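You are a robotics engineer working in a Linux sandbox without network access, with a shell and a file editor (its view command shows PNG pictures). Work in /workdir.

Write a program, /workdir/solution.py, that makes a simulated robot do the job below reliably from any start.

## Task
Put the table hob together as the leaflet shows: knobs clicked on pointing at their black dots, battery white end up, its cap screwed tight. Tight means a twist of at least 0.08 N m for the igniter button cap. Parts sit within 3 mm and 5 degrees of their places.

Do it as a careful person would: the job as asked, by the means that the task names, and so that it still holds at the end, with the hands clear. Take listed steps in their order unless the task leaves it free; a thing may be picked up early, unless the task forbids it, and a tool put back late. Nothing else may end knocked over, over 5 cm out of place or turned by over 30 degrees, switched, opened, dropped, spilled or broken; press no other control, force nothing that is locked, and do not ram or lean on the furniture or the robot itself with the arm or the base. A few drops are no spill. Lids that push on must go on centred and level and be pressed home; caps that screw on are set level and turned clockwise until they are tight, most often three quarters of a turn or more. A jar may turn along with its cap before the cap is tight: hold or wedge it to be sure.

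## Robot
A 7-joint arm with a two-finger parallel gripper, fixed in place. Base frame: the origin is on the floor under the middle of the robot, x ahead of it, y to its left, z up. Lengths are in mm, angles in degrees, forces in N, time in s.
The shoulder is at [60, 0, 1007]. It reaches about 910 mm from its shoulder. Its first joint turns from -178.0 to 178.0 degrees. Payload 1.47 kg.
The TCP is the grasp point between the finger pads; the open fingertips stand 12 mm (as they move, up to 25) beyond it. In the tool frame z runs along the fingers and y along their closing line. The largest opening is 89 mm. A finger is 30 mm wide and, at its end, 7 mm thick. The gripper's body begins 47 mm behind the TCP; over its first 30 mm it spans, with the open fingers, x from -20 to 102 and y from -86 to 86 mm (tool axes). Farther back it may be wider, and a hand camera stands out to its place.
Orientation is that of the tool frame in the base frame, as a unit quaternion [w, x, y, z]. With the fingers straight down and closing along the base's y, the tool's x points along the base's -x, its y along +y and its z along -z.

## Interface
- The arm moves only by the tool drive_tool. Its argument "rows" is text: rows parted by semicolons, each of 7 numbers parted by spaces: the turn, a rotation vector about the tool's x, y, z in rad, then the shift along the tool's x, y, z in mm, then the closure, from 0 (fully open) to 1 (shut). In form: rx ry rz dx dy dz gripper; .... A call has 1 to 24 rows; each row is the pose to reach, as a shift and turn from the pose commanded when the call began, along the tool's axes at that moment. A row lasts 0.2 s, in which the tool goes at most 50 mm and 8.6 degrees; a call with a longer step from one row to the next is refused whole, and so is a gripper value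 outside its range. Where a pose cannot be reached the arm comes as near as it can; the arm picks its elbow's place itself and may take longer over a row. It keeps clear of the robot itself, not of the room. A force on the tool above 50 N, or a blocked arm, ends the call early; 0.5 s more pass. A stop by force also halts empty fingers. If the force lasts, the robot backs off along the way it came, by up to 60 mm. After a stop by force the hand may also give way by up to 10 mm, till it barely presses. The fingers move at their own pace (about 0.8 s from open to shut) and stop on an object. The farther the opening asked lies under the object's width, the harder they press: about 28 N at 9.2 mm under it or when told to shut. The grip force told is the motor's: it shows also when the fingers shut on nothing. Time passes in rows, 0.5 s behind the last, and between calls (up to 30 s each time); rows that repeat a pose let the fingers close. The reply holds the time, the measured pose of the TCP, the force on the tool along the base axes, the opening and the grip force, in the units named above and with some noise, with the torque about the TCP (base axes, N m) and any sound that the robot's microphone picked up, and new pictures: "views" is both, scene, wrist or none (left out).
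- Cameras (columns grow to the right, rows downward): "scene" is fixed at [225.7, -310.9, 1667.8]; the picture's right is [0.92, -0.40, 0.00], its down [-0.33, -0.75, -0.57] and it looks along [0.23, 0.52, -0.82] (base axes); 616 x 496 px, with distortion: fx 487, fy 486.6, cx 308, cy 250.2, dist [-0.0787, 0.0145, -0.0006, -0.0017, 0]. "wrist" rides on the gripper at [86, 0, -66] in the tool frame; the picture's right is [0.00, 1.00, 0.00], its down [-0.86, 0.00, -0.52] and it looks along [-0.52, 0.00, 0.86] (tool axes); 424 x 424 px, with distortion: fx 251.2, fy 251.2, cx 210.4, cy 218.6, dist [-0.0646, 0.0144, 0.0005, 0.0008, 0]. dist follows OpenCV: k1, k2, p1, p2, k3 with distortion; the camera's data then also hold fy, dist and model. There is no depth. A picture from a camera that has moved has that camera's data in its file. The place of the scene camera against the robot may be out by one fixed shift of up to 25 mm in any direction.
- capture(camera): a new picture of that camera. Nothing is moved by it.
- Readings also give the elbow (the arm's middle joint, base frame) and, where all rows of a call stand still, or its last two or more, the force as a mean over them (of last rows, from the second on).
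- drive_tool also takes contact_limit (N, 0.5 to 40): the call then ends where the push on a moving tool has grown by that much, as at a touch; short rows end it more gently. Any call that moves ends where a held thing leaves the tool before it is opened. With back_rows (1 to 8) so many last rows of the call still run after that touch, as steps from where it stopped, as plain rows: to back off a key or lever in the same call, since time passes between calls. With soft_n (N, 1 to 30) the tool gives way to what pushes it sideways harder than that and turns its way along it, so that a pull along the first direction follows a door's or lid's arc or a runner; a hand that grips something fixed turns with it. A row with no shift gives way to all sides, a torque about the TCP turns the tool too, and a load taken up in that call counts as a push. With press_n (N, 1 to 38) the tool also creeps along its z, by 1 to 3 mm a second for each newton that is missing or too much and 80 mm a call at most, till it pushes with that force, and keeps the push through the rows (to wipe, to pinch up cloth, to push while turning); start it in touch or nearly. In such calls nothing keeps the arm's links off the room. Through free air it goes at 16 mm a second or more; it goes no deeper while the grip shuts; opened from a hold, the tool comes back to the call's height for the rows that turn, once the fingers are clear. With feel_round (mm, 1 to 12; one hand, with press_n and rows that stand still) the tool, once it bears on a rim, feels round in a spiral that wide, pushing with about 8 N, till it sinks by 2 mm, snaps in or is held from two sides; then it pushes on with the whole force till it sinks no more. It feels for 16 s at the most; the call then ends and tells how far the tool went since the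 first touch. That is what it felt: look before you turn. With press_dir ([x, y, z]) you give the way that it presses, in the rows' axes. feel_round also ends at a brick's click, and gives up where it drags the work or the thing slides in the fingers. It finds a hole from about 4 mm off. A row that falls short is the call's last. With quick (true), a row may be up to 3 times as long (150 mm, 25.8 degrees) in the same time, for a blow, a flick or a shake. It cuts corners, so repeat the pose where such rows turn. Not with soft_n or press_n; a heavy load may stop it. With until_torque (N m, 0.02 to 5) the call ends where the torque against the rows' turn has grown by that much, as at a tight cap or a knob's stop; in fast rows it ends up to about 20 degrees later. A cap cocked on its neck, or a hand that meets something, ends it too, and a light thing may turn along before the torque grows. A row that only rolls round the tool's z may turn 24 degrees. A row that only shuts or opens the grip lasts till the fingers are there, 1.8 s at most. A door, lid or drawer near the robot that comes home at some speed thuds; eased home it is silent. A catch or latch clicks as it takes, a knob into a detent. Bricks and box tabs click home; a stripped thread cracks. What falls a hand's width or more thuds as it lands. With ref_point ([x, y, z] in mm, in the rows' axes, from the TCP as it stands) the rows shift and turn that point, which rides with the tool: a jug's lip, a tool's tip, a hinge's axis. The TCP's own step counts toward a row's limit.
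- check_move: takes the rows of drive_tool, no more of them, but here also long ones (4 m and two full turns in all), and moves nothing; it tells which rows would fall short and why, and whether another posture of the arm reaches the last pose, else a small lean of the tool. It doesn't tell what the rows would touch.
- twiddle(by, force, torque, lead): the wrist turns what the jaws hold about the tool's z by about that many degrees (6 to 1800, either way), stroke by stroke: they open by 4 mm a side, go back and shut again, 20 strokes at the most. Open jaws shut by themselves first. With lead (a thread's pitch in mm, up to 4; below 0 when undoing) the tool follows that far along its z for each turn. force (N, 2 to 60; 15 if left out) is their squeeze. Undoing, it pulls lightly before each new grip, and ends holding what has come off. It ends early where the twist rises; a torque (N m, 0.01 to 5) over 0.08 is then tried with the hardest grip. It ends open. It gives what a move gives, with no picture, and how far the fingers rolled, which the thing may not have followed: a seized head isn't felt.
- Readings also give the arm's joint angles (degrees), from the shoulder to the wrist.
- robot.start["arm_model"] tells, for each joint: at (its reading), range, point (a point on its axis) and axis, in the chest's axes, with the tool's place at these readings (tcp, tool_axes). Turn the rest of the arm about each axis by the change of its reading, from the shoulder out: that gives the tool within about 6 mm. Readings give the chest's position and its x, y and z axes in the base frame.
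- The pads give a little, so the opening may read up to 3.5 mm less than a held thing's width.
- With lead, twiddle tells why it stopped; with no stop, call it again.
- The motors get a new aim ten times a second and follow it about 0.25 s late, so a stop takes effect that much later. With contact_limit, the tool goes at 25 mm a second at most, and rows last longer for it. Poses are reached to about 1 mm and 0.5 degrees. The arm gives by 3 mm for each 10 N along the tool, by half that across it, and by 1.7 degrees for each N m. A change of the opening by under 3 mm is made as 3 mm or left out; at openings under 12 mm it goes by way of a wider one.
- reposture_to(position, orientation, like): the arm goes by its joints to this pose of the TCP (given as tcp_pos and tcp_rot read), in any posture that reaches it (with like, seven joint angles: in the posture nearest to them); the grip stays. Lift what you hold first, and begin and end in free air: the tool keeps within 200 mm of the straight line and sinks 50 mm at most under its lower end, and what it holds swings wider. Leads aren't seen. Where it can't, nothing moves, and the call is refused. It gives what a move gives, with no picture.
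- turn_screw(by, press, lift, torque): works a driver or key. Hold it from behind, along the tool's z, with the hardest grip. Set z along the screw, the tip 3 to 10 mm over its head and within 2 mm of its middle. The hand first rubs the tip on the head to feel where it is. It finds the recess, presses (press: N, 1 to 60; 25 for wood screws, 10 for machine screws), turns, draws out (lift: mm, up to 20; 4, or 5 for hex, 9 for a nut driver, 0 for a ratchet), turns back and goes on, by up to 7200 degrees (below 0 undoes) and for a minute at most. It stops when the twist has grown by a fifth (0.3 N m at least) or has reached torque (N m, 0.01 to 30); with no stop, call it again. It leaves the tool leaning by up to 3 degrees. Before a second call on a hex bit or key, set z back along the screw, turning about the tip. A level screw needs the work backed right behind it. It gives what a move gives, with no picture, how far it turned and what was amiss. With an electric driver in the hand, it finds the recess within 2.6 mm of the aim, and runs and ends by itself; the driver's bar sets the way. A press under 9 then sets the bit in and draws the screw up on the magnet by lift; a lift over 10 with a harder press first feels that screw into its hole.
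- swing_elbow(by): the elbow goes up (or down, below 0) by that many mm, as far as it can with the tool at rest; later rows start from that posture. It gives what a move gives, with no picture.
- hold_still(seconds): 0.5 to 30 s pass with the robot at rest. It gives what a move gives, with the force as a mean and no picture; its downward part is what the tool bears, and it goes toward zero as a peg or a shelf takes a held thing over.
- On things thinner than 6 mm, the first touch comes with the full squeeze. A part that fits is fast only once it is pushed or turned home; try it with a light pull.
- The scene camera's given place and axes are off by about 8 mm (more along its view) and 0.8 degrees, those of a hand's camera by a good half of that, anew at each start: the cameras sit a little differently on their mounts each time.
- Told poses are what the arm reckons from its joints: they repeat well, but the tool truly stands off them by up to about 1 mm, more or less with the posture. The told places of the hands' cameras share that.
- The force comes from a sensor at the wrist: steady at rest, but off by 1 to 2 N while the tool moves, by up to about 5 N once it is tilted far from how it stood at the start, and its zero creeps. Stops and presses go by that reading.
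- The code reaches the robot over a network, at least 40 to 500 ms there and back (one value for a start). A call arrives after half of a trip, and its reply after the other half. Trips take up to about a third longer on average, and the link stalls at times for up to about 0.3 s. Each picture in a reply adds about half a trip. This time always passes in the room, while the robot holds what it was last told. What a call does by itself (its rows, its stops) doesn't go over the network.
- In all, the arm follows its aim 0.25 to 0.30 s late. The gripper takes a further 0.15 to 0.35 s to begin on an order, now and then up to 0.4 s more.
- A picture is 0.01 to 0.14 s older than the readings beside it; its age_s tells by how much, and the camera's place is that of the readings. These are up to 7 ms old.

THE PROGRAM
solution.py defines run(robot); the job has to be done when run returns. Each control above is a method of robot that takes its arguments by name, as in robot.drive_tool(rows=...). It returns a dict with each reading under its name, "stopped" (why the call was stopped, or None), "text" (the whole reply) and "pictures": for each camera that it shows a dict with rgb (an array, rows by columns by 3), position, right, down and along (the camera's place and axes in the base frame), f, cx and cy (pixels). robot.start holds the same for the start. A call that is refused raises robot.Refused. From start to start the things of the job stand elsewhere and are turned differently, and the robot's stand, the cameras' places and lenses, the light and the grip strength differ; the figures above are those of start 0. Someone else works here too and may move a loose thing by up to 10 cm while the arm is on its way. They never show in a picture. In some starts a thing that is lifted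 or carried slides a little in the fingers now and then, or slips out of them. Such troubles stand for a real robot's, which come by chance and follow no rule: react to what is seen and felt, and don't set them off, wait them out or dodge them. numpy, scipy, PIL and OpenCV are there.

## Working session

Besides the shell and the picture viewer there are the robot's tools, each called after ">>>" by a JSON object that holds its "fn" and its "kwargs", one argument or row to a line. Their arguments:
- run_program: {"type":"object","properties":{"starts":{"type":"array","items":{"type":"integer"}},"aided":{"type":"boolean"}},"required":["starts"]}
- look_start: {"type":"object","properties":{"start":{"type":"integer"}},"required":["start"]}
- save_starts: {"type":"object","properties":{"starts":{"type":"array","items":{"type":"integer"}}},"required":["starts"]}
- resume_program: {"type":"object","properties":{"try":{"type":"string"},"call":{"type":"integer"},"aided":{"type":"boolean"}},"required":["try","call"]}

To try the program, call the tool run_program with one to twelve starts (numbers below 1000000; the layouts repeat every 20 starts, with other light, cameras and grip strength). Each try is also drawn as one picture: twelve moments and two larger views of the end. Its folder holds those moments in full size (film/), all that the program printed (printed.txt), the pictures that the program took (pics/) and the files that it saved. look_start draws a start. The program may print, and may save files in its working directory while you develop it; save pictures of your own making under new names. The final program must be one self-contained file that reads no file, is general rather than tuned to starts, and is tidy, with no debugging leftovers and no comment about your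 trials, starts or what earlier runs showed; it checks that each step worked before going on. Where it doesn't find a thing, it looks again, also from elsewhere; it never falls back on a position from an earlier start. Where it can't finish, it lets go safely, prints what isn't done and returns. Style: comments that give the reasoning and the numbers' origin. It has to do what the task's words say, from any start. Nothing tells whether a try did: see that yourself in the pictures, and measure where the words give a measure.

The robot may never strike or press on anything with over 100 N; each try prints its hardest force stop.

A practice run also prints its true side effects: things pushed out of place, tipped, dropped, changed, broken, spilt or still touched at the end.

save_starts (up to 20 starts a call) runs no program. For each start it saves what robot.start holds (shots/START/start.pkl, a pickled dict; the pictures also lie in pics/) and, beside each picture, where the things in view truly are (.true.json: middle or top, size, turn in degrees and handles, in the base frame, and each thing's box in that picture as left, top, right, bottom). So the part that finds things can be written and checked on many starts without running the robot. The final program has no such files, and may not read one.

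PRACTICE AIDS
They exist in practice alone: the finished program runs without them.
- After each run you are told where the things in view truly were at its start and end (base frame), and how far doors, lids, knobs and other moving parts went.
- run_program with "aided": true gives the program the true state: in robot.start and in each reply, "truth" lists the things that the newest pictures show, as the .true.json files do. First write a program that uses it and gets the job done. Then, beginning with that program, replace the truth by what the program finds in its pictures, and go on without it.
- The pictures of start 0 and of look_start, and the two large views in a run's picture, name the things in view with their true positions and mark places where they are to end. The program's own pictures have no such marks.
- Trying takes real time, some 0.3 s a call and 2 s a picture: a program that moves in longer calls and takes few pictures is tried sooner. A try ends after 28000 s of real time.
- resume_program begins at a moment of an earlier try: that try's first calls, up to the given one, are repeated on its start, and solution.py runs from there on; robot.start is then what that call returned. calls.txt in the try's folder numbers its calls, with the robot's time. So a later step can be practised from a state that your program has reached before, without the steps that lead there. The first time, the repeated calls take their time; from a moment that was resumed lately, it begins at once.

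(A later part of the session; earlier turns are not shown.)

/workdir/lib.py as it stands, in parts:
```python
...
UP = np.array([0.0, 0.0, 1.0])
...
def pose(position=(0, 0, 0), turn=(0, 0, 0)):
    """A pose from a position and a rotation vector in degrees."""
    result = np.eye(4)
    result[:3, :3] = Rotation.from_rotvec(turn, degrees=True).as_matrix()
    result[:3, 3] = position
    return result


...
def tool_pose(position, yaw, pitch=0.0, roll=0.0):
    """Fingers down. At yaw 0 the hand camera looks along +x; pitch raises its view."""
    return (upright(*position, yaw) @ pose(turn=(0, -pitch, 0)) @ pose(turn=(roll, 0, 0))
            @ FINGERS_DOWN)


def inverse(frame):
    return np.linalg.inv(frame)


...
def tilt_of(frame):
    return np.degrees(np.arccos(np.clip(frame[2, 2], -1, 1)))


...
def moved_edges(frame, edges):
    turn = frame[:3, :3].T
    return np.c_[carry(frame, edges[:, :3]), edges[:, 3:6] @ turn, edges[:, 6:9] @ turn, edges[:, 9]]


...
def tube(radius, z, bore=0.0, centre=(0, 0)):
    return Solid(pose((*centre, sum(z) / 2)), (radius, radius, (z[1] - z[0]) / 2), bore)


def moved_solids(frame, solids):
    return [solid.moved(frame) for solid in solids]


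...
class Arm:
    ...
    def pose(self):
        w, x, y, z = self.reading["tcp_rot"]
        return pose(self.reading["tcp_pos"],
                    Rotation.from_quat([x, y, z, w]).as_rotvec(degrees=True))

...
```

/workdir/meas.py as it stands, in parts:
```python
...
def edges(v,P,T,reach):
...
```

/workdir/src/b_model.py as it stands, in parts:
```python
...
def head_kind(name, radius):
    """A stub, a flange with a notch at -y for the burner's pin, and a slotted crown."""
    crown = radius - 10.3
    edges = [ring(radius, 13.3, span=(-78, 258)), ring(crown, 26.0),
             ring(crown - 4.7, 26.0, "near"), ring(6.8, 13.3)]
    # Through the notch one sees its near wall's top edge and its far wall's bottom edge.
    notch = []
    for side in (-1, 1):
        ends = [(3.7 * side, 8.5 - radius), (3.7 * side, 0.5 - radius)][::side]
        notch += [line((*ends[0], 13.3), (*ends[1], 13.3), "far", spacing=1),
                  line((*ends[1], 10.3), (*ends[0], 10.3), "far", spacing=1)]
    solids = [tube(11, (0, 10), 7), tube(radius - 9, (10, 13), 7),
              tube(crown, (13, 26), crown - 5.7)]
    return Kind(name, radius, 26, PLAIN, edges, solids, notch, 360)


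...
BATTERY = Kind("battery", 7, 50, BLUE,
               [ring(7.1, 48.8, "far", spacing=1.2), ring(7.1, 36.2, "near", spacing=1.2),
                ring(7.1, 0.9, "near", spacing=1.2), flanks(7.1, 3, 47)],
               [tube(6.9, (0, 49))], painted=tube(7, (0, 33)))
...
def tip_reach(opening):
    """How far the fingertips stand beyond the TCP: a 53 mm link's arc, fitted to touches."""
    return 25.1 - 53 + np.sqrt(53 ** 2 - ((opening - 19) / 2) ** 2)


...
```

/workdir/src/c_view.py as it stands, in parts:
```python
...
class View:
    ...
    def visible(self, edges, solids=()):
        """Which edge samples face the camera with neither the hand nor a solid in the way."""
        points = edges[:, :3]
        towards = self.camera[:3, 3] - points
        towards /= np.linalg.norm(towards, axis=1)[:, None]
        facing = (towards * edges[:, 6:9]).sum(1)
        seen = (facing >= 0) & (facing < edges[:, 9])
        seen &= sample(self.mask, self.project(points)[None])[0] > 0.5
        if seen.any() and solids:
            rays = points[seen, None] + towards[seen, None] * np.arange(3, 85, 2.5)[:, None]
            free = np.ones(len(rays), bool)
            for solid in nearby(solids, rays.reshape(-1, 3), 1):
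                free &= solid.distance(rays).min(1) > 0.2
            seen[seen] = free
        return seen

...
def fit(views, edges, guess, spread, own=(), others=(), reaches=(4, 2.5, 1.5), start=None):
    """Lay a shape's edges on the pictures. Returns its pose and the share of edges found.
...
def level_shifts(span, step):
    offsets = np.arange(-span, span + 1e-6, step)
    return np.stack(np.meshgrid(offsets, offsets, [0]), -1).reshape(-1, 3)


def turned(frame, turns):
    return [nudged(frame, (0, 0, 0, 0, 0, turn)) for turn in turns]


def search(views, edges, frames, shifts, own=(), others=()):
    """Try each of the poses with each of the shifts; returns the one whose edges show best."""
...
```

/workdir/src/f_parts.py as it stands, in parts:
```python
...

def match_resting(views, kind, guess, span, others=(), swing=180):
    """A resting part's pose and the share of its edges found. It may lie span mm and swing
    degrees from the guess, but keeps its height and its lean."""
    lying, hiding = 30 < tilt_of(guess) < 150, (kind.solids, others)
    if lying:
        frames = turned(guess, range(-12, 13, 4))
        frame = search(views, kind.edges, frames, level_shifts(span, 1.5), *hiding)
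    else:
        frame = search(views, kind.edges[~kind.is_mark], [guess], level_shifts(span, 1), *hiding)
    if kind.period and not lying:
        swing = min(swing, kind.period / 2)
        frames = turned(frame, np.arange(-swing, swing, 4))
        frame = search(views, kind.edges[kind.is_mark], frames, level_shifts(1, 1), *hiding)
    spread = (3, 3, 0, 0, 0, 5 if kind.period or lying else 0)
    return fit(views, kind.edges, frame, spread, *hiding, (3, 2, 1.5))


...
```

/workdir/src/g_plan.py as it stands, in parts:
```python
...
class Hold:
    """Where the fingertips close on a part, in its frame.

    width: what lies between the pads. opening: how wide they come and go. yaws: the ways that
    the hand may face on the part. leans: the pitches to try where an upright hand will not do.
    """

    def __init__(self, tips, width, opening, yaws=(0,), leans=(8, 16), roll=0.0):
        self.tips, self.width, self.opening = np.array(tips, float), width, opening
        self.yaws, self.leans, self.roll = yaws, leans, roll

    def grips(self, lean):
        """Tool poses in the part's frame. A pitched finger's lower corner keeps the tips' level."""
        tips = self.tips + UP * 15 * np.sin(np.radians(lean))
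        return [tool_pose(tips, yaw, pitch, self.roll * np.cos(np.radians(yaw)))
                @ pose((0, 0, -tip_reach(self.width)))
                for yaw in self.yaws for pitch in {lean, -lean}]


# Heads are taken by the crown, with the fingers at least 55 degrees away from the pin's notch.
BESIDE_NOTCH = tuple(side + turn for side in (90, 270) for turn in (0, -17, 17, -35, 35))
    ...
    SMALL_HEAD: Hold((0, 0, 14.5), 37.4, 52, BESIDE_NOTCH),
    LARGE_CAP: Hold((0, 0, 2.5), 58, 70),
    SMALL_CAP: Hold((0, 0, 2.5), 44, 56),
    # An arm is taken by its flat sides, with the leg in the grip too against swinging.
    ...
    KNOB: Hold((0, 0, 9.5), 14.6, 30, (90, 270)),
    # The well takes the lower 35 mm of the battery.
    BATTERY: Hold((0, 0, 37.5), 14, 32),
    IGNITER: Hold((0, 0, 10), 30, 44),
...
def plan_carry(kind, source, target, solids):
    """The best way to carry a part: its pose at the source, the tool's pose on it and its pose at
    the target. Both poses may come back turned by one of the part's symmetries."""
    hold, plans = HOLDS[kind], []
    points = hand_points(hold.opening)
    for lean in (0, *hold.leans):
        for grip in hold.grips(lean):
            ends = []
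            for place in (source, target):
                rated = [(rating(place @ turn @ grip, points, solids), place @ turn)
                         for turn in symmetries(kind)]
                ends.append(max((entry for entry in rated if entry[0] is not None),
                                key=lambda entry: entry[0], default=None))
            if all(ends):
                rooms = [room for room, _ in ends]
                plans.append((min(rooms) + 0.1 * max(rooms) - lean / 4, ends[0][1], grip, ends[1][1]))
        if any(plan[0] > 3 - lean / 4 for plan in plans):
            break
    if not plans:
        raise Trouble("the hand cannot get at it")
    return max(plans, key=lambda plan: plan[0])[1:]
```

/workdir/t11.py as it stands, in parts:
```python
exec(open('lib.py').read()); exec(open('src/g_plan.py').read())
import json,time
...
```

```bash
cd /workdir; cat src/h_bench.py; cat src/z_dev.py; cat dev.py
```

```text
# ---------------------------------------------------------------------------------------------
# What stands on the table, and the hand's ways above it
# ---------------------------------------------------------------------------------------------

class Part:
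    def __init__(self, kind, frame):
        self.kind, self.pose, self.seated = kind, frame, False

    @property
    def solids(self):
        return moved_solids(self.pose, self.kind.solids)


KIT = {DISH: 2, LARGE_HEAD: 1, SMALL_HEAD: 1, LARGE_CAP: 1, SMALL_CAP: 1, SUPPORT: 2, KNOB: 2,
       BATTERY: 1, IGNITER: 1}
# Camera places (x, y, height, yaw) in the hob's frame. They show the table on three sides of the
# hob at least twice over, and the hob itself from near and far and with the hand turned both ways.
STATIONS = ((-200, 0, 360, 340), (-200, -170, 360, 0), (30, -190, 300, 0), (20, -30, 250, 0),
            (0, -100, 280, 270), (-20, -30, 250, 180), (-30, -190, 300, 180),
            (220, -170, 360, 180), (250, 0, 360, 190))
# The leaflet stands behind the hob and leans back by about 29 degrees.
LEAFLET = box((-260, 260), (0, 200), (-100, 330)).moved(pose((0, 115, 0), (-27, 0, 0)))
TABLE = box((-900, 900), (-400, 400), (-50, 0))
# The TCP's height over the table while the empty hand travels.
CRUISE = 215.0


class Bench:
    """The hob, the parts and the obstacles, as the hand camera last showed them."""

    def __init__(self, arm):
        self.arm, self.parts = arm, []
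        self.hob = self.gain = self.atlas = None
        self.sides, self.strangers = (-400.0, 400.0), []

    def local(self, frame):
        return inverse(self.hob) @ frame

    def hiding(self, part=None):
        """The solids that can hide a part from the camera."""
        return (moved_solids(self.hob, HOB_SOLIDS)
                + [solid for other in self.parts if other is not part for solid in other.solids])

    def obstacles(self, part):
        """The solids that the hand keeps clear of. A wall may stand at either end of the table."""
        walls = [box((side, side + np.sign(side) * 200), (-900, 900), (-100, 900))
                 for side in self.sides]
        return self.hiding(part) + moved_solids(self.hob, [TABLE, LEAFLET, *walls, *self.strangers])

    def station(self, x, y, height, yaw, pitch=-25):
        return drawn_in(camera_over(carry(self.hob, (x, y, 0)), height, yaw_of(self.hob) + yaw, pitch))

    def relax(self):
        """With the upper arm near upright, joints 1 and 3 wind against each other as the arm
        moves. They are unwound over the middle of the table, where there is room to swing."""
        if abs(self.arm.reading["joint angles"][2]) > 50:
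            middle = self.station(0, -60, 330, 270, 0)
            self.arm.travel(middle)
            self.arm.ease_posture(middle)

    def fly(self, goal, height):
        """Rise to a height over the table and go above the goal. The hand turns only where its
        camera and wrist, 200 mm from the TCP at the most, pass clear of walls and leaflet."""
        ends = [drawn_in(raised(tool, self.hob[2, 3] + height - tool[2, 3]))
                for tool in (self.arm.aim, goal)]
        inner = []
        for tool in ends:
            x, y = self.local(tool)[:2, 3]
            shift = (np.clip(x, self.sides[0] + 200, self.sides[1] - 200) - x, min(y, 60) - y, 0)
            inner.append(shifted(tool, self.hob[:3, :3] @ shift))
        way = [self.arm.aim, ends[0], *inner, ends[1]]
        self.arm.travel(*[b for a, b in zip(way, way[1:]) if not np.allclose(a, b)] or ends[1:])

    def find_hob(self):
        """Find the hob's colour with the scene camera, or else with the hand camera from above
        several places; then find its edges in a picture from right above it."""
        arm, picture = self.arm, self.arm.robot.start["pictures"]["scene"]
        self.hob = rough_hob(View(picture, np.eye(4)), TABLE_GUESS)
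        for direction in (0, -45, 45, 0):
            if self.hob is None:
                point = carry(upright(yaw=direction), (520, 0, TABLE_GUESS))
                arm.travel(camera_over(point, 450, direction + 180))
                self.hob = rough_hob(arm.look(), TABLE_GUESS)
            if self.hob is not None:
                arm.travel(self.station(0, 10, 420, 270, -CAMERA_TILT))
                if abs(arm.reading["joint angles"][2]) > 30:
                    arm.ease_posture(arm.aim)
                view = arm.look()
                self.hob, share = exact_hob(view, self.hob)
                if share > 0.5:
                    return view
                self.hob = rough_hob(view, TABLE_GUESS)
        raise Trouble("the hob was not found")

    def tour(self, shift=0):
        """Pictures from all stations; a shift gives other viewpoints for a second look."""
        views = []
        for x, y, height, yaw in STATIONS:
            if yaw == 270:
                self.relax()
            self.arm.travel(self.station(x, y + shift, height, yaw + shift / 3))
            views.append(self.arm.look())
        return views

    def survey(self):
        """Find the hob, measure the camera's mounting on it and find the parts."""
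        self.arm.set_opening(FULL_OPENING)
        views = [self.find_hob()]
        for shift in (0, -40):
            views += self.tour(shift)
            self.hob, self.arm.mount, share = calibrate(views, self.hob, self.arm.mount)
            if share > 0.6:
                self.gain = grey_gain(views[0], self.hob)
                return self.find_parts(views)
        raise Trouble("the pictures of the hob do not agree")

    def look_again(self, shift=0):
        """Find all loose parts anew."""
        self.arm.set_opening(FULL_OPENING)
        self.fly(self.station(*STATIONS[4]), CRUISE)
        self.find_parts(self.tour(shift))

    def loose(self, kind):
        return [part for part in self.parts if part.kind is kind and not part.seated]

    def missing(self):
        return [kind for kind, count in KIT.items()
                if sum(part.kind is kind for part in self.parts) < count]

    def find_parts(self, views):
        """Replace the loose parts by those that the pictures show. What is not upright on the
        table has fallen: it is looked for on the hob too, and in its other resting poses."""
        self.parts = [part for part in self.parts if part.seated]
        self.atlas = Atlas(views, self.gain, self.hob, 0, (-480, 540), (-380, 210))
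        self.claim(views, [(self.atlas, kind, np.eye(4)) for kind in self.missing()], 0.95)
        if self.missing():
            top = Atlas(views, self.gain, self.hob, HOB_TOP, (-200, 200), (-140, 140))
            self.claim(views, [(atlas, kind, rest) for kind in self.missing()
                               for atlas in (self.atlas, top) for rest in resting_poses(kind)], 0.7)
        self.map_room()

    def claim(self, views, searches, least):
        """Check each search's likely places by their edges, and take the best that are free."""
        found, hiding = [], self.hiding()
        for atlas, kind, rest in searches:
            for merit, frame in atlas.likely_places(kind, rest, KIT[kind] + 4):
                if not self.taken(kind, frame):
                    chosen = best_views(views, kind, frame, 3)
                    frame, share = match_resting(chosen, kind, frame, 4, hiding)
                    found.append((share + merit / 2, kind, frame))
        for score, kind, frame in sorted(found, key=lambda entry: -entry[0]):
            if score > least and kind in self.missing() and not self.taken(kind, frame):
                self.parts.append(Part(kind, frame))

    def taken(self, kind, frame):
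        middle = frame @ pose((0, 0, kind.height / 2))
        return any(apart(middle, part.pose) < min(kind.radius, part.kind.radius) + 3
                   for part in self.parts)

    def map_room(self):
        """The table's ends, and things on it that belong to some other job."""
        atlas = self.atlas
        places, bare = atlas.points[0], atlas.bare()
        columns = places[0, bare.mean(0) > 0.1, 0]
        self.sides = (columns.min() - atlas.CELL, columns.max() + atlas.CELL)
        strange = atlas.filled[2] > 0.5
        for part in self.parts:
            middle = carry(self.local(part.pose), (0, 0, part.kind.height / 2))
            reach = max(part.kind.radius, part.kind.height / 2) + 12
            strange &= np.linalg.norm(places[..., :2] - middle[:2], axis=-1) > reach
        labels, count = ndimage.label(ndimage.binary_opening(strange, np.ones((4, 4))))
        circles = [cv2.minEnclosingCircle(places[labels == k + 1][:, :2].astype(np.float32))
                   for k in range(count)]
        # Larger patches are the floor, the wall and the leaflet. Heights are not known.
        self.strangers = [tube(radius + 3, (0, 45), 0, centre) for centre, radius in circles
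                          if radius < 45 and centre[1] > places[bare.mean(1) > 0.3, 0, 1].min()]

    def free_spot(self, kind, near):
        """An upright pose on bare table with room for the fingers, as near to a pose as may be."""
        places = self.atlas.points[0]
        room = ndimage.distance_transform_edt(self.atlas.bare()) * self.atlas.CELL
        cost = (np.linalg.norm(places[..., :2] - self.local(near)[:2, 3], axis=-1)
                + 20 * np.maximum(kind.radius + 35 - room, 0))
        return self.hob @ upright(*places.reshape(-1, 3)[cost.argmin(), :2])


def resting_poses(kind):
    """The ways in which a part can lie on level ground, about the point under its middle."""
    poses = [np.eye(4)]
    if kind in (BATTERY, IGNITER):
        poses.append(pose((0, kind.height / 2, kind.radius), (90, 0, 0)))
    return poses


import pickle
LOG=open('log.txt','w')
def note(*a): print(*a,file=LOG,flush=True)
_print=print
def print(*a,**k):
    _print(*a,**k)
    if 'file' not in k: _print('!!',*a,file=LOG,flush=True)
_look=Arm.look; _n=[0]
def _l(self):
    picture=self.robot.capture(camera="wrist")["pictures"]["wrist"]; _n[0]+=1
    import sys; tag=sys._getframe(1).f_code.co_name
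    pickle.dump(dict(pic=picture,w=self.opening,mount=self.mount),open(f'{_n[0]:03d}_{tag}.pkl','wb'))
    if tag not in('tour',): _print(f'[{_n[0]}]',end=' ',file=LOG)
    return View(picture,self.mount,self.opening)
Arm.look=_l
_fp=Bench.find_parts
def _f(self,views):
    _fp(self,views)
    note('PARTS',_n[0],'hob',self.hob[:3,3].round(1),round(yaw_of(self.hob),1),'mount',difference(np.eye(4),self.arm.mount).round(1),'sides',self.sides,'strangers',len(self.strangers),'missing',[k.name for k in self.missing()])
    note('   ',[(p.kind.name[:7],*self.local(p.pose)[:3,3].round().astype(int).tolist(),round(tilt_of(p.pose))) for p in self.parts if not p.seated])
    pickle.dump((self.hob,self.arm.mount,self.gain,[(p.kind.name,p.pose,p.seated) for p in self.parts]),open(f'state{_n[0]:03d}.pk','wb'))
Bench.find_parts=_f
exec(open('lib.py').read())
import pickle,glob,json,time,sys
def load(f,mount=None):
    d=pickle.load(open(glob.glob(f)[0],'rb')); v=View(d['pic'],d['mount'] if mount is None else mount,d['w']); v.raw=d['pic']['rgb']; return v
def txt(f): return f"({f[0,3]:.1f},{f[1,3]:.1f},{f[2,3]:.1f} yaw {yaw_of(f):.1f} tilt {tilt_of(f):.1f})"
def draw(v,items,sc=2):
    im=cv2.resize(np.ascontiguousarray(v.raw[:,:,::-1]),None,fx=sc,fy=sc,interpolation=cv2.INTER_CUBIC)
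    for edges,frame,solids in items:
        e=moved_edges(frame,edges); e=e[v.visible(e,moved_solids(frame,solids))]
        for p in v.project(e[:,:3]): cv2.circle(im,tuple(int(x) for x in ((p+0.5)*sc-0.5)*16),12,(0,255,0),-1,cv2.LINE_AA,4)
    return im
def sheet(ims,cols,name='a'):
    h=max(i.shape[0] for i in ims); w=max(i.shape[1] for i in ims)
    ims=[cv2.copyMakeBorder(i,0,h-i.shape[0],0,w-i.shape[1],0) for i in ims]
    while len(ims)%cols: ims.append(np.zeros_like(ims[0]))
    cv2.imwrite('v/'+name+'.png',np.vstack([np.hstack(ims[i:i+cols]) for i in range(0,len(ims),cols)]))
def survey(run):
    if glob.glob(run+'/survey.pkl'):
        pics=pickle.load(open(run+'/survey.pkl','rb'))
    else: pics=[pickle.load(open(f,'rb'))['pic'] for f in sorted(glob.glob(run+'/*_survey.pkl'))]
    views=[View(p,np.eye(4),88.8) for p in pics]
    for v,p in zip(views,pics): v.raw=p['rgb']
    hob,_=exact_hob(views[0],rough_hob(views[0],740)); hob,m,s=calibrate(views,hob,np.eye(4))
    return views,hob
NAMES={'drip dish':DISH,'large burner head':LARGE_HEAD,'small burner head':SMALL_HEAD,'large burner cap':LARGE_CAP,'small burner cap':SMALL_CAP,'pan support':SUPPORT,'hob knob':KNOB,'battery':BATTERY,'igniter button cap':IGNITER}
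def truth(s):
    d=json.load(open(glob.glob(f'shots/{s%20}/pics/*scene.true.json')[0])); d=d if isinstance(d,list) else d['things']
    return [(NAMES.get(t['name'],t['name']),upright(*t['centre'][:2],740,t['yaw'])) for t in d]
KN={k.name:k for k in KIT}
def state(run,n=None):
    f=sorted(glob.glob(run+'/state*.pk'))[0] if n is None else f'{run}/state{n:03d}.pk'
    hob,mount,gain,parts=pickle.load(open(f,'rb')); return hob,mount,gain,[(KN[a],b,c) for a,b,c in parts]
def pic(run,n): return load(f'{run}/{n:03d}_*.pkl')
def crop(im,v,frame,r=110,sc=2):
    c=((v.project(carry(frame,[(0,0,10)]))[0]+0.5)*sc).astype(int); im=cv2.copyMakeBorder(im,2*r,2*r,2*r,2*r,0)
    return im[c[1]+r:c[1]+3*r,c[0]+r:c[0]+3*r]
```

```bash
cd /workdir; cat src/i_job.py
```

```text
# ---------------------------------------------------------------------------------------------
# The job
# ---------------------------------------------------------------------------------------------

class Step:
    """A part and its place on the hob.

    height: of its foot when it has been set there. entry: how far above that it can first touch.
    on: the sort of part that it is centred on, if not on the hob itself.
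    """

    def __init__(self, words, kind, centre, height, entry, on=None):
        self.words, self.kind, self.entry, self.on = words, kind, entry, on
        self.seat = upright(*centre, height)


# The leaflet's order. Heights are those of parts that were felt home.
STEPS = (
    Step("left drip dish", DISH, LARGE, HOB_TOP, 14),
    Step("right drip dish", DISH, SMALL, HOB_TOP, 14),
    Step("large burner head", LARGE_HEAD, LARGE, 67, 11),
    Step("small burner head", SMALL_HEAD, SMALL, 67, 11),
    Step("large burner cap", LARGE_CAP, LARGE, 86, 7, LARGE_HEAD),
    Step("small burner cap", SMALL_CAP, SMALL, 86, 7, SMALL_HEAD),
    Step("left pan support", SUPPORT, LARGE, HOB_TOP, 15, DISH),
    Step("right pan support", SUPPORT, SMALL, HOB_TOP, 15, DISH),
    Step("left knob", KNOB, STEMS[0], 66, 12),
    Step("right knob", KNOB, STEMS[1], 66, 12),
    Step("battery", BATTERY, WELL, 41, 34),
    Step("igniter button cap", IGNITER, WELL, 71, 20),
)
ATTEMPTS = 6


def misfit_of(kind, frame, seat):
    """How far a part lies from its seat: mm aside, mm too high, degrees of lean and of turn."""
    turn = wrapped(yaw_of(frame) - yaw_of(seat), kind.period) if kind.period else 0.0
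    return apart(frame, seat), frame[2, 3] - seat[2, 3], tilt_of(frame), abs(turn)


def is_home(kind, frame, seat):
    """The task allows 3 mm and 5 degrees; the margin is for the camera's own error."""
    aside, high, lean, turn = misfit_of(kind, frame, seat)
    return aside < 2.4 and abs(high) < 2.6 and lean < 4 and turn < 4


class Job:
    def __init__(self, robot):
        self.arm = Arm(robot)
        self.bench = Bench(self.arm)
        # The part in the hand, the tool's pose on it, and where it was taken from.
        self.held = self.grip = self.source = None

    # ----- Taking hold -----

    def look_at(self, part):
        """Measure a loose part from close by. Someone may have moved it or its neighbours."""
        bench, view = self.bench, self.arm.look()
        frame, share = match_resting([view], part.kind, part.pose, 5, bench.hiding(part), 8)
        note("look", part.kind.name, difference(part.pose, frame).round(1), round(share, 2))
        if share < 0.6:
            raise Trouble("it is not where it was seen")
        for other in bench.parts:
            if other is not part and not other.seated and apart(other.pose, frame) < 140:
                kind, hiding = other.kind, bench.hiding(other)
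                if view.visible(moved_edges(other.pose, kind.edges), hiding + other.solids).sum() > 25:
                    if match_resting([view], kind, other.pose, 4, hiding, 8)[1] < 0.35:
                        raise Trouble(f"the {kind.name} beside it is not where it was seen")
        return frame

    def pick(self, part, target):
        """Grip a part and lift it; returns the target, turned to suit the grip."""
        arm, bench, kind, hold = self.arm, self.bench, part.kind, HOLDS[part.kind]
        part.pose, grip, target = plan_carry(kind, part.pose, target, bench.obstacles(part))
        tool = part.pose @ grip
        top = max(carry(solid.frame, (0, 0, 0))[2] for solid in part.solids)
        arm.closure = 0.0
        bench.fly(tool, CRUISE)
        # The open fingers stay above the battery, the tallest of the loose things but a support.
        over = part.pose[2, 3] + 72 - tool[2, 3]
        arm.travel(raised(tool, max(over, 35)))
        part.pose = self.look_at(part)
        tool = part.pose @ grip
        arm.set_opening(hold.opening)
        if arm.move(tool, stride=5, contact_limit=5) and arm.pose[2, 3] > tool[2, 3] + 2:
            raise Trouble("the fingers met something on their way down")
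        arm.set_opening(0)
        note("gripped", arm.opening, arm.reading["ft_force"])
        # The pads give, so the opening reads up to 3.5 mm low.
        if not max(hold.width - 4, 1) < arm.opening < hold.width + 4:
            raise Trouble(f"the fingers closed to {arm.opening:.0f} mm, not on the part")
        self.held, self.source, self.grip = part, part.pose, inverse(part.pose) @ arm.pose
        return target

    def check_grip(self):
        """Measure how the held part sits in the fingers now; returns the picture."""
        part, view = self.held, self.arm.look()
        if self.arm.opening < max(HOLDS[part.kind].width - 4, 1):
            raise Trouble("it slipped out of the fingers")
        grip, share = match_held(view, part.kind, self.grip, self.bench.hiding(part))
        note("held", difference(view.tool @ inverse(self.grip), view.tool @ inverse(grip)).round(1), round(share, 2))
        if share > 0.5:
            self.grip = grip
        part.pose = self.arm.pose @ inverse(self.grip)
        return view

    def carry_over(self, target):
        """Lift the held part 25 mm clear of all that stands about, and take it over the target."""
        arm, bench = self.arm, self.bench
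        tallest = max([PIN_TOP] + [bench.local(part.pose)[2, 3] + part.kind.height
                                   for part in bench.parts if part is not self.held])
        for tool in (arm.aim, None):
            tool = target @ self.grip if tool is None else tool
            skin = np.vstack([solid.skin(10) for solid in self.held.kind.solids])
            hang = max(tool[2, 3] - carry(frame @ inverse(self.grip), skin)[:, 2].min() + frame[2, 3] - tool[2, 3]
                       for frame in (arm.aim, tool))
            bench.fly(tool, tallest + 25 + hang)
            self.check_grip()

    # ----- Setting down -----

    def aim_at(self, seat, height):
        """Hold the part a height over its seat. The hob is measured in the same picture as the
        part, so that the arm's and the camera's errors drop out; returns the seat as seen."""
        arm, bench = self.arm, self.bench
        seen = seat
        for _ in range(3):
            arm.travel(raised(seen @ self.grip, height))
            view = self.check_grip()
            hiding = [solid for part in bench.parts for solid in part.solids]
            hob, share = fit([view], HOB_EDGES, bench.hob, (1, 1, 0, 0, 0, 0.05), HOB_SOLIDS, hiding,
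                             (3, 2, 1.5))
            seen = hob @ bench.local(seat) if share > 0.55 else seat
            note("hob", difference(seat, seen).round(1)[:2], round(share, 2))
            error = difference(arm.pose, raised(seen @ self.grip, height))
            if np.linalg.norm(error[:3]) < 2 and np.linalg.norm(error[3:]) < 2:
                break
        arm.travel(raised(seen @ self.grip, height))
        return seen

    def lower(self, seat):
        """Go down till the part bears. A touch on a chamfer stops the arm too, so it goes on for
        as long as it still sinks."""
        arm, goal = self.arm, seat @ self.grip
        for _ in range(4):
            before = arm.pose[2, 3]
            stopped = arm.move(raised(goal, -3), stride=2.5, contact_limit=4)
            note("lower", round(arm.pose[2, 3] - goal[2, 3], 1), arm.reading["ft_force"], stopped and stopped[:45])
            if stopped and "left the tool" in stopped:
                raise Trouble("it slipped out of the fingers")
            if not stopped or arm.pose[2, 3] < goal[2, 3] + 1.2 or arm.pose[2, 3] > before - 0.7:
                break

    def insert(self, step, seat):
        """Set the held part into its seat; where it catches, feel round or aim anew."""
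        arm, kind = self.arm, step.kind
        for attempt in range(3):
            if kind is DISH:
                # The ignition pin stands 11.5 mm above the burner, close to the dish's hole.
                self.aim_at(seat, step.entry + 16)
            seen = self.aim_at(seat, step.entry + 4)
            self.lower(seen)
            self.check_grip()
            note("set", np.round(misfit_of(kind, self.held.pose, seen), 1))
            if not is_home(kind, self.held.pose, seen) and attempt:
                arm.drive([arm.aim] * 3, press_n=8, feel_round=3)
                self.lower(seen)
                self.check_grip()
                note("felt", np.round(misfit_of(kind, self.held.pose, seen), 1))
            if is_home(kind, self.held.pose, seen):
                return
            arm.travel(raised(arm.aim, seen[2, 3] + step.entry + 4 - self.held.pose[2, 3]))
        raise Trouble("it does not go into its place")

    def click_on(self):
        """Push the held knob down its stem, harder each time, till it is heard to snap."""
        for force in (15, 22, 30):
            if "snap" in self.arm.heard or "click" in self.arm.heard:
                return
            self.arm.move(raised(self.arm.aim, -12), stride=2.5, contact_limit=force)
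            note("push", force, self.arm.heard)
        if "snap" not in self.arm.heard and "click" not in self.arm.heard:
            raise Trouble("it does not click on")

    def screw_tight(self, seat):
        """Screw the cap down in strokes of three quarters of a turn, with a light push.

        The thread's pitch is 2 mm and it runs for three turns. Asked for 6 mm under the cap's
        width, the fingers slip at about 0.35 N m, so they cannot strip it.
        """
        arm, axis, turned_by = self.arm, levelled(self.held.pose), 0.0
        for _ in range(9):
            arm.set_opening(HOLDS[IGNITER].opening)
            self.held = None
            foot = upright(*axis[:2, 3], max(axis[2, 3] - turned_by / 180, seat[2, 3] - 6))
            start = tool_pose(carry(foot, (0, 0, 13 + tip_reach(30))), bearing(foot) + 180 + 135)
            arm.travel(start)
            arm.set_opening(24)
            start = arm.aim
            stopped = arm.drive([start @ upright(yaw=11.25 * k) for k in range(1, 25)],
                                press_n=5, until_torque=0.15)
            stroke = (heading(start) - heading(arm.pose) + 10) % 360 - 10
            turned_by += stroke
            note("stroke", round(stroke), round(arm.pose[2, 3] - start[2, 3], 1), arm.reading["ft_force"], arm.reading["wrist_torque"], arm.opening, stopped and stopped[:45])
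            if stopped and self.twist_holds():
                return
        raise Trouble("it does not get tight")

    def twist_holds(self):
        """Turn on in small steps. The cap is tight once it bears twice the 0.08 N m asked for
        while the hand stands still; single readings scatter by 0.04 N m."""
        arm = self.arm
        for _ in range(10):
            arm.drive([arm.aim @ upright(yaw=2)] * 2)
            twists = [arm.reading["wrist_torque"][2]]
            while twists[-1] > 0.12 and len(twists) < 3:
                arm.drive([arm.aim])
                twists.append(arm.reading["wrist_torque"][2])
            note("twist", twists)
            if len(twists) == 3 and np.mean(twists) > 0.16:
                return True
        return False

    def let_go(self, kind):
        """Open just enough, rise till the fingers are clear of everything, and open wide."""
        arm = self.arm
        arm.set_opening(HOLDS[kind].opening)
        self.held = None
        arm.travel(raised(arm.aim, max(self.bench.hob[2, 3] + 165 - arm.aim[2, 3], 40)))
        arm.set_opening(FULL_OPENING)

    def confirm(self, part, seat):
        """Look at a part that was let go, from a second side if need be; is it in its seat?"""
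        bench, kind, views = self.bench, part.kind, []
        for yaw in (None, 290):
            if yaw:
                bench.fly(bench.station(*bench.local(seat)[:2, 3], 260, yaw, -15), CRUISE)
            views.append(self.arm.look())
            hiding, turn = (kind.solids, bench.hiding(part)), 3 if kind.period else 0
            frame, share = fit(views, kind.edges, part.pose, (2, 2, 2, 2, 2, turn), *hiding)
            note("confirm", np.round(misfit_of(kind, frame, seat), 1), round(share, 2))
            if share > 0.55 and is_home(kind, frame, seat):
                flat = upright(*frame[:2, 3], seat[2, 3], yaw_of(frame))
                part.pose = fit(views, kind.edges, flat, (1, 1, 0, 0, 0, turn), *hiding, (2, 1.5))[0]
                return True
        return False

    # ----- One step of the leaflet -----

    def seat_of(self, step):
        seat = self.bench.hob @ step.seat
        for part in self.bench.parts:
            if part.seated and part.kind is step.on and apart(part.pose, seat) < 5:
                seat[:2, 3] = part.pose[:2, 3]
        return seat

    def attempt(self, step):
        arm, bench, kind, seat = self.arm, self.bench, step.kind, self.seat_of(step)
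        if not bench.loose(kind):
            raise Trouble("it was not found")
        part = min(bench.loose(kind), key=lambda part: apart(part.pose, seat))
        bench.relax()
        seat = self.pick(part, seat)
        self.carry_over(seat)
        arm.heard = ""
        self.insert(step, seat)
        if kind is KNOB:
            self.click_on()
            seat = raised(seat, -1)
        if kind is IGNITER:
            self.screw_tight(seat)
            part.pose = seat = raised(seat, -6)
        self.let_go(kind)
        if not self.confirm(part, seat):
            raise Trouble("it is not seen in its place")
        part.seated = True

    def get_clear(self, kind):
        """After a trouble: put a held part back where it came from, and lift the open hand."""
        arm = self.arm
        if self.held and arm.opening > max(HOLDS[kind].width - 4, 1):
            try:
                self.carry_over(self.source)
                arm.travel(raised(self.source @ self.grip, 15))
                self.lower(self.source)
            except Trouble as trouble:
                print(f"While putting it back: {trouble}")
        self.let_go(kind)

    def complete(self, step):
        for attempt in range(ATTEMPTS):
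            note("STEP", step.words, attempt, self.arm.reading["time_s"])
            try:
                if attempt:
                    self.bench.look_again(-40 * (attempt % 3 == 2))
                self.attempt(step)
                return True
            except (Trouble, self.arm.robot.Refused) as trouble:
                print(f"{step.words}: {trouble}")
                self.get_clear(step.kind)
        return False


def run(robot):
    job, left = Job(robot), list(STEPS)
    try:
        job.bench.survey()
        while left and job.complete(left[0]):
            left.pop(0)
        job.bench.fly(job.bench.station(0, -60, 330, 270, 0), CRUISE + 50)
    except (Trouble, robot.Refused) as trouble:
        print(f"Stopped: {trouble}")
    print("Not done: " + ", ".join(step.words for step in left) if left else "The hob is together.")
```

```bash
cd /workdir; ls runs; ls runs/015_start1 | head -30; ls runs/015_start1/film; cat runs/015_start1/printed.txt; head -30 runs/015_start1/calls.txt | cut -c1-160; nproc; free -m
```

```text
002_start1
003_start4
004_start4
005_start4
006_start4
007_start17
008_start17
009_start0
009_start16
010_start4
011_start1
012_start1
013_start1
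014_start1
015_start1
001_find_hob.pkl
002_tour.pkl
003_tour.pkl
004_tour.pkl
005_tour.pkl
006_tour.pkl
007_tour.pkl
008_tour.pkl
009_tour.pkl
010_tour.pkl
011_look_at.pkl
012_check_grip.pkl
013_check_grip.pkl
014_check_grip.pkl
015_check_grip.pkl
016_check_grip.pkl
017_confirm.pkl
018_look_at.pkl
019_check_grip.pkl
020_check_grip.pkl
021_check_grip.pkl
022_check_grip.pkl
023_check_grip.pkl
024_confirm.pkl
025_confirm.pkl
026_look_at.pkl
027_check_grip.pkl
028_check_grip.pkl
029_check_grip.pkl
030_check_grip.pkl
00_0s.png
01_26s.png
02_62s.png
03_92s.png
04_120s.png
05_149s.png
06_201s.png
07_254s.png
08_318s.png
09_398s.png
10_499s.png
11_616s.png
battery: it does not go into its place
battery: the hand cannot get at it
The hob is together.
1 1.0 s drive_tool
2 6.5 s drive_tool
3 7.3 s drive_tool
4 9.7 s reposture_to
5 9.8 s capture
6 12.9 s drive_tool
7 12.9 s capture
8 14.8 s drive_tool
9 14.8 s capture
10 17.1 s drive_tool
11 17.1 s capture
12 19.2 s drive_tool
13 19.3 s capture
14 22.7 s drive_tool
15 26.3 s reposture_to
16 28.1 s drive_tool
17 28.1 s capture
18 31.6 s drive_tool
19 31.6 s capture
20 33.7 s drive_tool
21 33.8 s capture
22 36.2 s drive_tool
23 36.3 s capture
24 38.3 s drive_tool
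25 38.4 s capture
26 54.5 s drive_tool
27 57.1 s drive_tool
28 57.2 s capture
29 59.3 s drive_tool
30 62.1 s drive_tool
2
               total        used        free      shared  buff/cache   available
Mem:            3984         285        3693          13         224        3699
Swap:              0           0           0
```

View /workdir/start0/pics/000_scene.png

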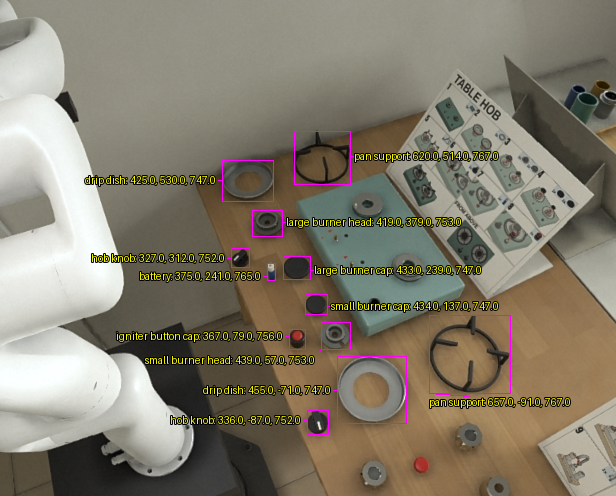

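```bash
cd /workdir; ls runs/015_start1 | grep -v pkl; ls runs/015_start1/pics | head -8; du -sh runs/015_start1 runs; df -h . | tail -1; cut -c1-150 runs/015_start1/log.txt | sed -n '/STEP battery/,$p' | tr '\n' ';' | sed 's/;STEP/\nSTEP/g; s/  */ /g'
```

```text
calls.txt
film
film.png
log.txt
pics
printed.txt
solution.py
state010.pk
state098.pk
state107.pk
000_scene.json
000_scene.png
000_wrist.json
000_wrist.png
006_wrist.json
006_wrist.png
009_wrist.json
009_wrist.png
99M	runs/015_start1
227M	runs
/dev/vda        252G  1.8G   80G   3% /
STEP battery 0 335.9;[77] look battery [-0.4 0.3 0. 0. 0. 0. ] 0.96;gripped 14.0 [0.4, 0.2, 0.3];[78] held [ 0.1 -0.1 0.5 0.4 0.2 0. ] 0.97;[79] held [-0.6 0. -0.3 -0.3 0.4 0. ] 1.0;[80] held [ 0.6 -0.1 -0.1 -0.1 -0.9 0. ] 0.9;hob [-0.1 0.1] 0.89;lower -2.9 [0.6, 0.2, 0.3] None;[81] held [ 0. 0.1 0. -0. 0. -0. ] 1.0;set [ 0.2 -2.8 0.2 0. ];[82] held [ 0. -0.1 -0.1 -0. -0.1 -0. ] 0.85;hob [0.4 0. ] 0.81;lower -3.0 [0.7, 0.0, 1.0] None;[83] held [ 0.1 -0.1 0.1 0.1 0.1 -0. ] 1.0;set [ 0.3 -2.9 0.2 0. ];lower -3.1 [0.4, 0.9, 0.7] None;[84] held [-0.1 0.1 0.2 -0.1 -0. -0. ] 1.0;felt [ 0.8 -2.9 0.1 0. ];[85] held [ 0.4 -0. 0. -0.1 -0.5 -0. ] 0.93;hob [-0.1 0.2] 0.81;lower -2.7 [0.8, 0.1, 0.5] None;[86] held [ 0.1 -0. 0.1 0. 0.1 -0. ] 1.0;set [ 0.3 -2.6 0.2 0. ];lower -3.0 [0.6, -0.1, 0.8] None;[87] held [-0. 0. 0.1 -0. -0. 0. ] 1.0;felt [ 0.6 -2.9 0.3 0. ];!! battery: it does not go into its place;[88] held [-1.1 0.2 -0.6 -0. 0.8 0. ] 1.0;[89] held [ 0.8 0.2 0.8 0.5 -0.2 0. ] 0.95;lower 0.5 [0.3, 0.0, 1.0] stopped in row 10: the force on the tool chan
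STEP battery 1 403.1;PARTS 98 hob [555.2 49.6 739.3] -90.0 mount [-0.5 1.6 -7.9 -0. 0.1 -0. ] sides (np.float64(-387.0), np.float64(540.0)) strangers 7 missing []; [('igniter', 171, -265, 0, 0), ('battery', 495, 127, 7, 90)];!! battery: the hand cannot get at it
STEP battery 2 436.9;PARTS 107 hob [555.2 49.6 739.3] -90.0 mount [-0.5 1.6 -7.9 -0. 0.1 -0. ] sides (np.float64(-387.0), np.float64(534.0)) strangers 8 missing []; [('igniter', 171, -265, 0, 0), ('battery', -4, -225, 0, 0)];[108] look battery [-0.4 -0.1 0. 0. 0. 0. ] 0.97;gripped 14.0 [0.5, 0.2, 0.5];[109] held [ 0.2 0.1 0.6 -0.5 0.1 -0. ] 0.92;[110] held [-0.6 -0. -0.4 0. 0.3 -0. ] 1.0;[111] held [ 0.6 -0.4 0. -0.3 -0.8 0. ] 0.95;hob [-0.3 0.1] 0.89;lower -2.8 [0.6, -0.1, 0.3] None;[112] held [-0. 0.1 0. -0. 0. -0. ] 1.0;set [ 0.7 -2.8 0.2 0. ];[113] held [ 0.1 0. -0.1 0.1 -0.2 0. ] 0.93;hob [-0.1 0.1] 0.81;lower -2.9 [0.5, 0.2, 2.3] None;[114] held [ 0. 0. 0. 0. 0. -0.] 1.0;set [ 0.4 -2.9 0.1 0. ];lower -2.7 [0.9, 0.1, 0.9] None;[115] held [-0.1 -0. 0.1 0. -0. -0. ] 1.0;felt [ 0.4 -2.5 0.2 0. ];[116] confirm [ 0. -1.6 0.2 0. ] 0.94
STEP igniter button cap 0 511.1;[117] look igniter button cap [-0.3 0.3 0. 0. 0. 0. ] 0.94;gripped 30.0 [0.7, 0.0, 0.5];[118] held [ 0.1 -0.7 0.3 -2. -3.3 0. ] 0.85;[119] held [-0.4 0.2 -0.2 0.1 0.2 -0. ] 0.96;[120] held [-0. 0. -0. 0.1 -0.1 0. ] 0.74;hob [-0.2 0.1] 0.69;lower 0.1 [0.8, -0.1, 0.9] stopped in row 12: the force on the tool chan;[121] held [ 0.5 -0.1 -0.1 0.2 0.3 0. ] 0.8;set [0.3 0. 0.4 0. ];stroke 270 -1.3 [-1.4, 0.3, 4.3] [0.04, 0.18, 0.02] 29.6 None;stroke 270 -2.1 [-1.2, 0.4, 5.0] [0.02, 0.18, 0.03] 29.6 None;stroke 270 -1.5 [-1.3, 0.1, 4.5] [0.04, 0.15, 0.03] 29.6 None;stroke 265 -1.7 [0.6, -0.1, 0.6] [0.04, 0.09, -0.13] 29.6 stopped in row 24: the torque grew by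 the amo;twist [0.13, 0.1];twist [0.12];twist [0.16, 0.1];twist [0.12];twist [0.12];twist [0.27, 0.2, 0.12];[122] confirm [0.5 0.3 0.5 0. ] 0.99;!! The hob is together.;
```

```bash
cd /workdir; python - <<'E'
import re
def sub(f,a,b,n=1):
    s=open(f).read(); assert s.count(a)>=1,(f,a); open(f,'w').write(s.replace(a,b) if n==0 else s.replace(a,b,n))
sub('src/c_view.py','''        facing = (towards * edges[:, 6:9]).sum(1)
        seen = (facing >= 0) & (facing < edges[:, 9])
''','''        across = np.linalg.norm(np.cross(towards, edges[:, 3:6]), axis=1) + 1e-6
        facing = (towards * edges[:, 6:9]).sum(1) / across
        seen = (facing >= 0) & (facing < edges[:, 9])
''')
sub('src/b_model.py','tube(radius - 9, (10, 13), 7)','tube(radius, (10, 11.8), 7)')
s=open('src/f_parts.py').read()
i=s.index('def match_resting')
s=s[:i]+'''def shows_turn(views, kind, frame, others):
    """Is there a picture with the part's marks in full view? Half hidden ones mislead a fit."""
    marks = moved_edges(frame, kind.edges[kind.is_mark])
    solids = [*moved_solids(frame, kind.solids), *others]
    return bool(kind.period) and any(
        view.visible(marks, solids).sum() > max(0.8 * view.visible(marks).sum(), 8) for view in views)


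def match_resting(views, kind, guess, span, others=(), swing=180):
    """A resting part's pose and the share of its edges found. It may lie span mm and swing
    degrees from the guess, but keeps its height and its lean."""
    lying, hiding = 30 < tilt_of(guess) < 150, (kind.solids, others)
    swing = min(swing, kind.period / 2)
    if lying:
        frames = turned(guess, range(-12, 13, 4))
        frame = search(views, kind.edges, frames, level_shifts(span, 1.5), *hiding)
    else:
        frame = search(views, kind.edges[~kind.is_mark], [guess], level_shifts(span, 1), *hiding)
    if swing and not lying:
        frames = turned(frame, np.arange(-swing, swing, 4))
        frame = search(views, kind.edges[kind.is_mark], frames, level_shifts(1, 1), *hiding)
    spread = (3, 3, 0, 0, 0, 5 if swing or lying else 0)
    return fit(views, kind.edges, frame, spread, *hiding, (3, 2, 1.5))


def match_held(view, kind, grip, others):
    """The tool's pose on a held part, which may have slid or swung between the pads since grip
    was measured, and the share of its edges found."""
    tool, hiding = view.tool, (kind.solids, others)
    guess = tool @ inverse(grip)
    # The two wide parts are held off their middle and sag; the others sit square in the pads.
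    lean, turn = 2 if kind.radius > 50 else 0.4, 2 * shows_turn([view], kind, guess, others)
    frame, share = fit([view], kind.edges, guess, (1.5, 1.5, 1, lean, lean, turn), *hiding)
    pads = tool @ pose((0, 0, 18))
    slides = np.stack(np.meshgrid(np.arange(-9, 9.1, 1), [-1, 0, 1], np.arange(-6, 16, 1)), -1)
    # A freer fit always finds a few edges more; it counts only where it is clearly better.
    for swings, margin in (((0,), 0.06), ((-4, 4, -8, 8, -13, 13, -19, 19), 0.1)):
        if share < 0.88:
            frames = [pads @ pose(turn=(0, swing, 0)) @ inverse(pads) @ guess for swing in swings]
            slid = search([view], kind.edges, frames, slides.reshape(-1, 3) @ tool[:3, :3].T, *hiding)
            slid = fit([view], kind.edges, slid, (3, 3, 3, lean, lean, turn), *hiding)
            frame, share = slid if slid[1] > share + margin else (frame, share)
    return inverse(frame) @ tool, share

'''
open('src/f_parts.py','w').write(s)
sub('src/g_plan.py','''    # The well takes the lower 35 mm of the battery.
    BATTERY: Hold((0, 0, 37.5), 14, 32),''','''    BATTERY: Hold((0, 0, 27), 14, 32),''')
sub('src/g_plan.py','(0, 0, 2.5), 58','(0, 0, 2), 58'); sub('src/g_plan.py','(0, 0, 2.5), 44','(0, 0, 2), 44')
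sub('src/g_plan.py','''        """Tool poses in the part's frame. A pitched finger's lower corner keeps the tips' level."""
        tips = self.tips + UP * 15 * np.sin(np.radians(lean))
        return [tool_pose(tips, yaw, pitch, self.roll * np.cos(np.radians(yaw)))
                @ pose((0, 0, -tip_reach(self.width)))
                for yaw in self.yaws for pitch in {lean, -lean}]''','''        """Ranks and tool poses in the part's frame. Of a pitched finger, the lower corner keeps
        the tips' level."""
        tips = self.tips + UP * 15 * np.sin(np.radians(lean))
        return [(rank, tool_pose(tips, yaw, pitch, self.roll * np.cos(np.radians(yaw)))
                 @ pose((0, 0, -tip_reach(self.width))))
                for rank, yaw in enumerate(self.yaws) for pitch in {lean, -lean}]''')
sub('src/g_plan.py','''    the hand may face on the part. leans''','''    the hand may face on the part, best first. leans''')
sub('src/g_plan.py','''# Heads are taken by the crown, with the fingers at least 55 degrees away from the pin's notch.''','''# Heads are taken by the crown, with the fingers at least 55 degrees away from the pin's notch,
# and best with the notch towards the camera.''')
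sub('src/g_plan.py','for grip in hold.grips(lean):','for rank, grip in hold.grips(lean):')
sub('src/g_plan.py','''                plans.append((min(rooms) + 0.1 * max(rooms) - lean / 4, ends[0][1], grip, ends[1][1]))
        if any(plan[0] > 3 - lean / 4 for plan in plans):''','''                merit = min(rooms) + 0.1 * max(rooms) - lean / 4 - rank / 2
                plans.append((merit, ends[0][1], grip, ends[1][1]))
        if any(plan[0] > 2 - lean / 4 for plan in plans):''')
E
cat t14.py
```

```text
exec(open('dev.py').read())
ims=[]
for run in sys.argv[1:]:
    views,hob=survey(run); T=truth(int(run.split('start')[1])); t0=time.time()
    gain=grey_gain(views[0],hob); at=Atlas(views,gain,hob,0,(-480,540),(-380,210)); print(run,'atlas',round(time.time()-t0,1))
    ims.append((np.dstack([at.shares[0,2]+at.shares[2,2],at.shares[0,2]*0.8+0.2*(at.count[2]<1.5),at.shares[0,2]+at.shares[1,2]])[::-1].clip(0,1)*255).astype(np.uint8))
    hs=moved_solids(hob,HOB_SOLIDS[:1])
    for kind in NAMES.values():
        out=[]
        for m,f in at.likely_places(kind,np.eye(4),5):
            g,s=match_resting(best_views(views,kind,f,3),kind,f,4,hs)
            k,tf=min(T,key=lambda t:apart(t[1],g))
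            tag=(f"OK{apart(tf,g):.1f}"+(f"/{wrapped(yaw_of(tf)-yaw_of(g),kind.period):.0f}" if kind.period else '')) if k is kind and apart(tf,g)<5 else (getattr(k,'name',k)[:1]+getattr(k,'name',k)[-4:] if apart(tf,g)<25 else '-')
            out.append(f"{m:.2f},{s:.2f} {tag}")
        print('  ',kind.name[:14].ljust(14),' | '.join(out))
    print(round(time.time()-t0,1))
sheet([cv2.resize(i,None,fx=2,fy=2) for i in ims],2)
```

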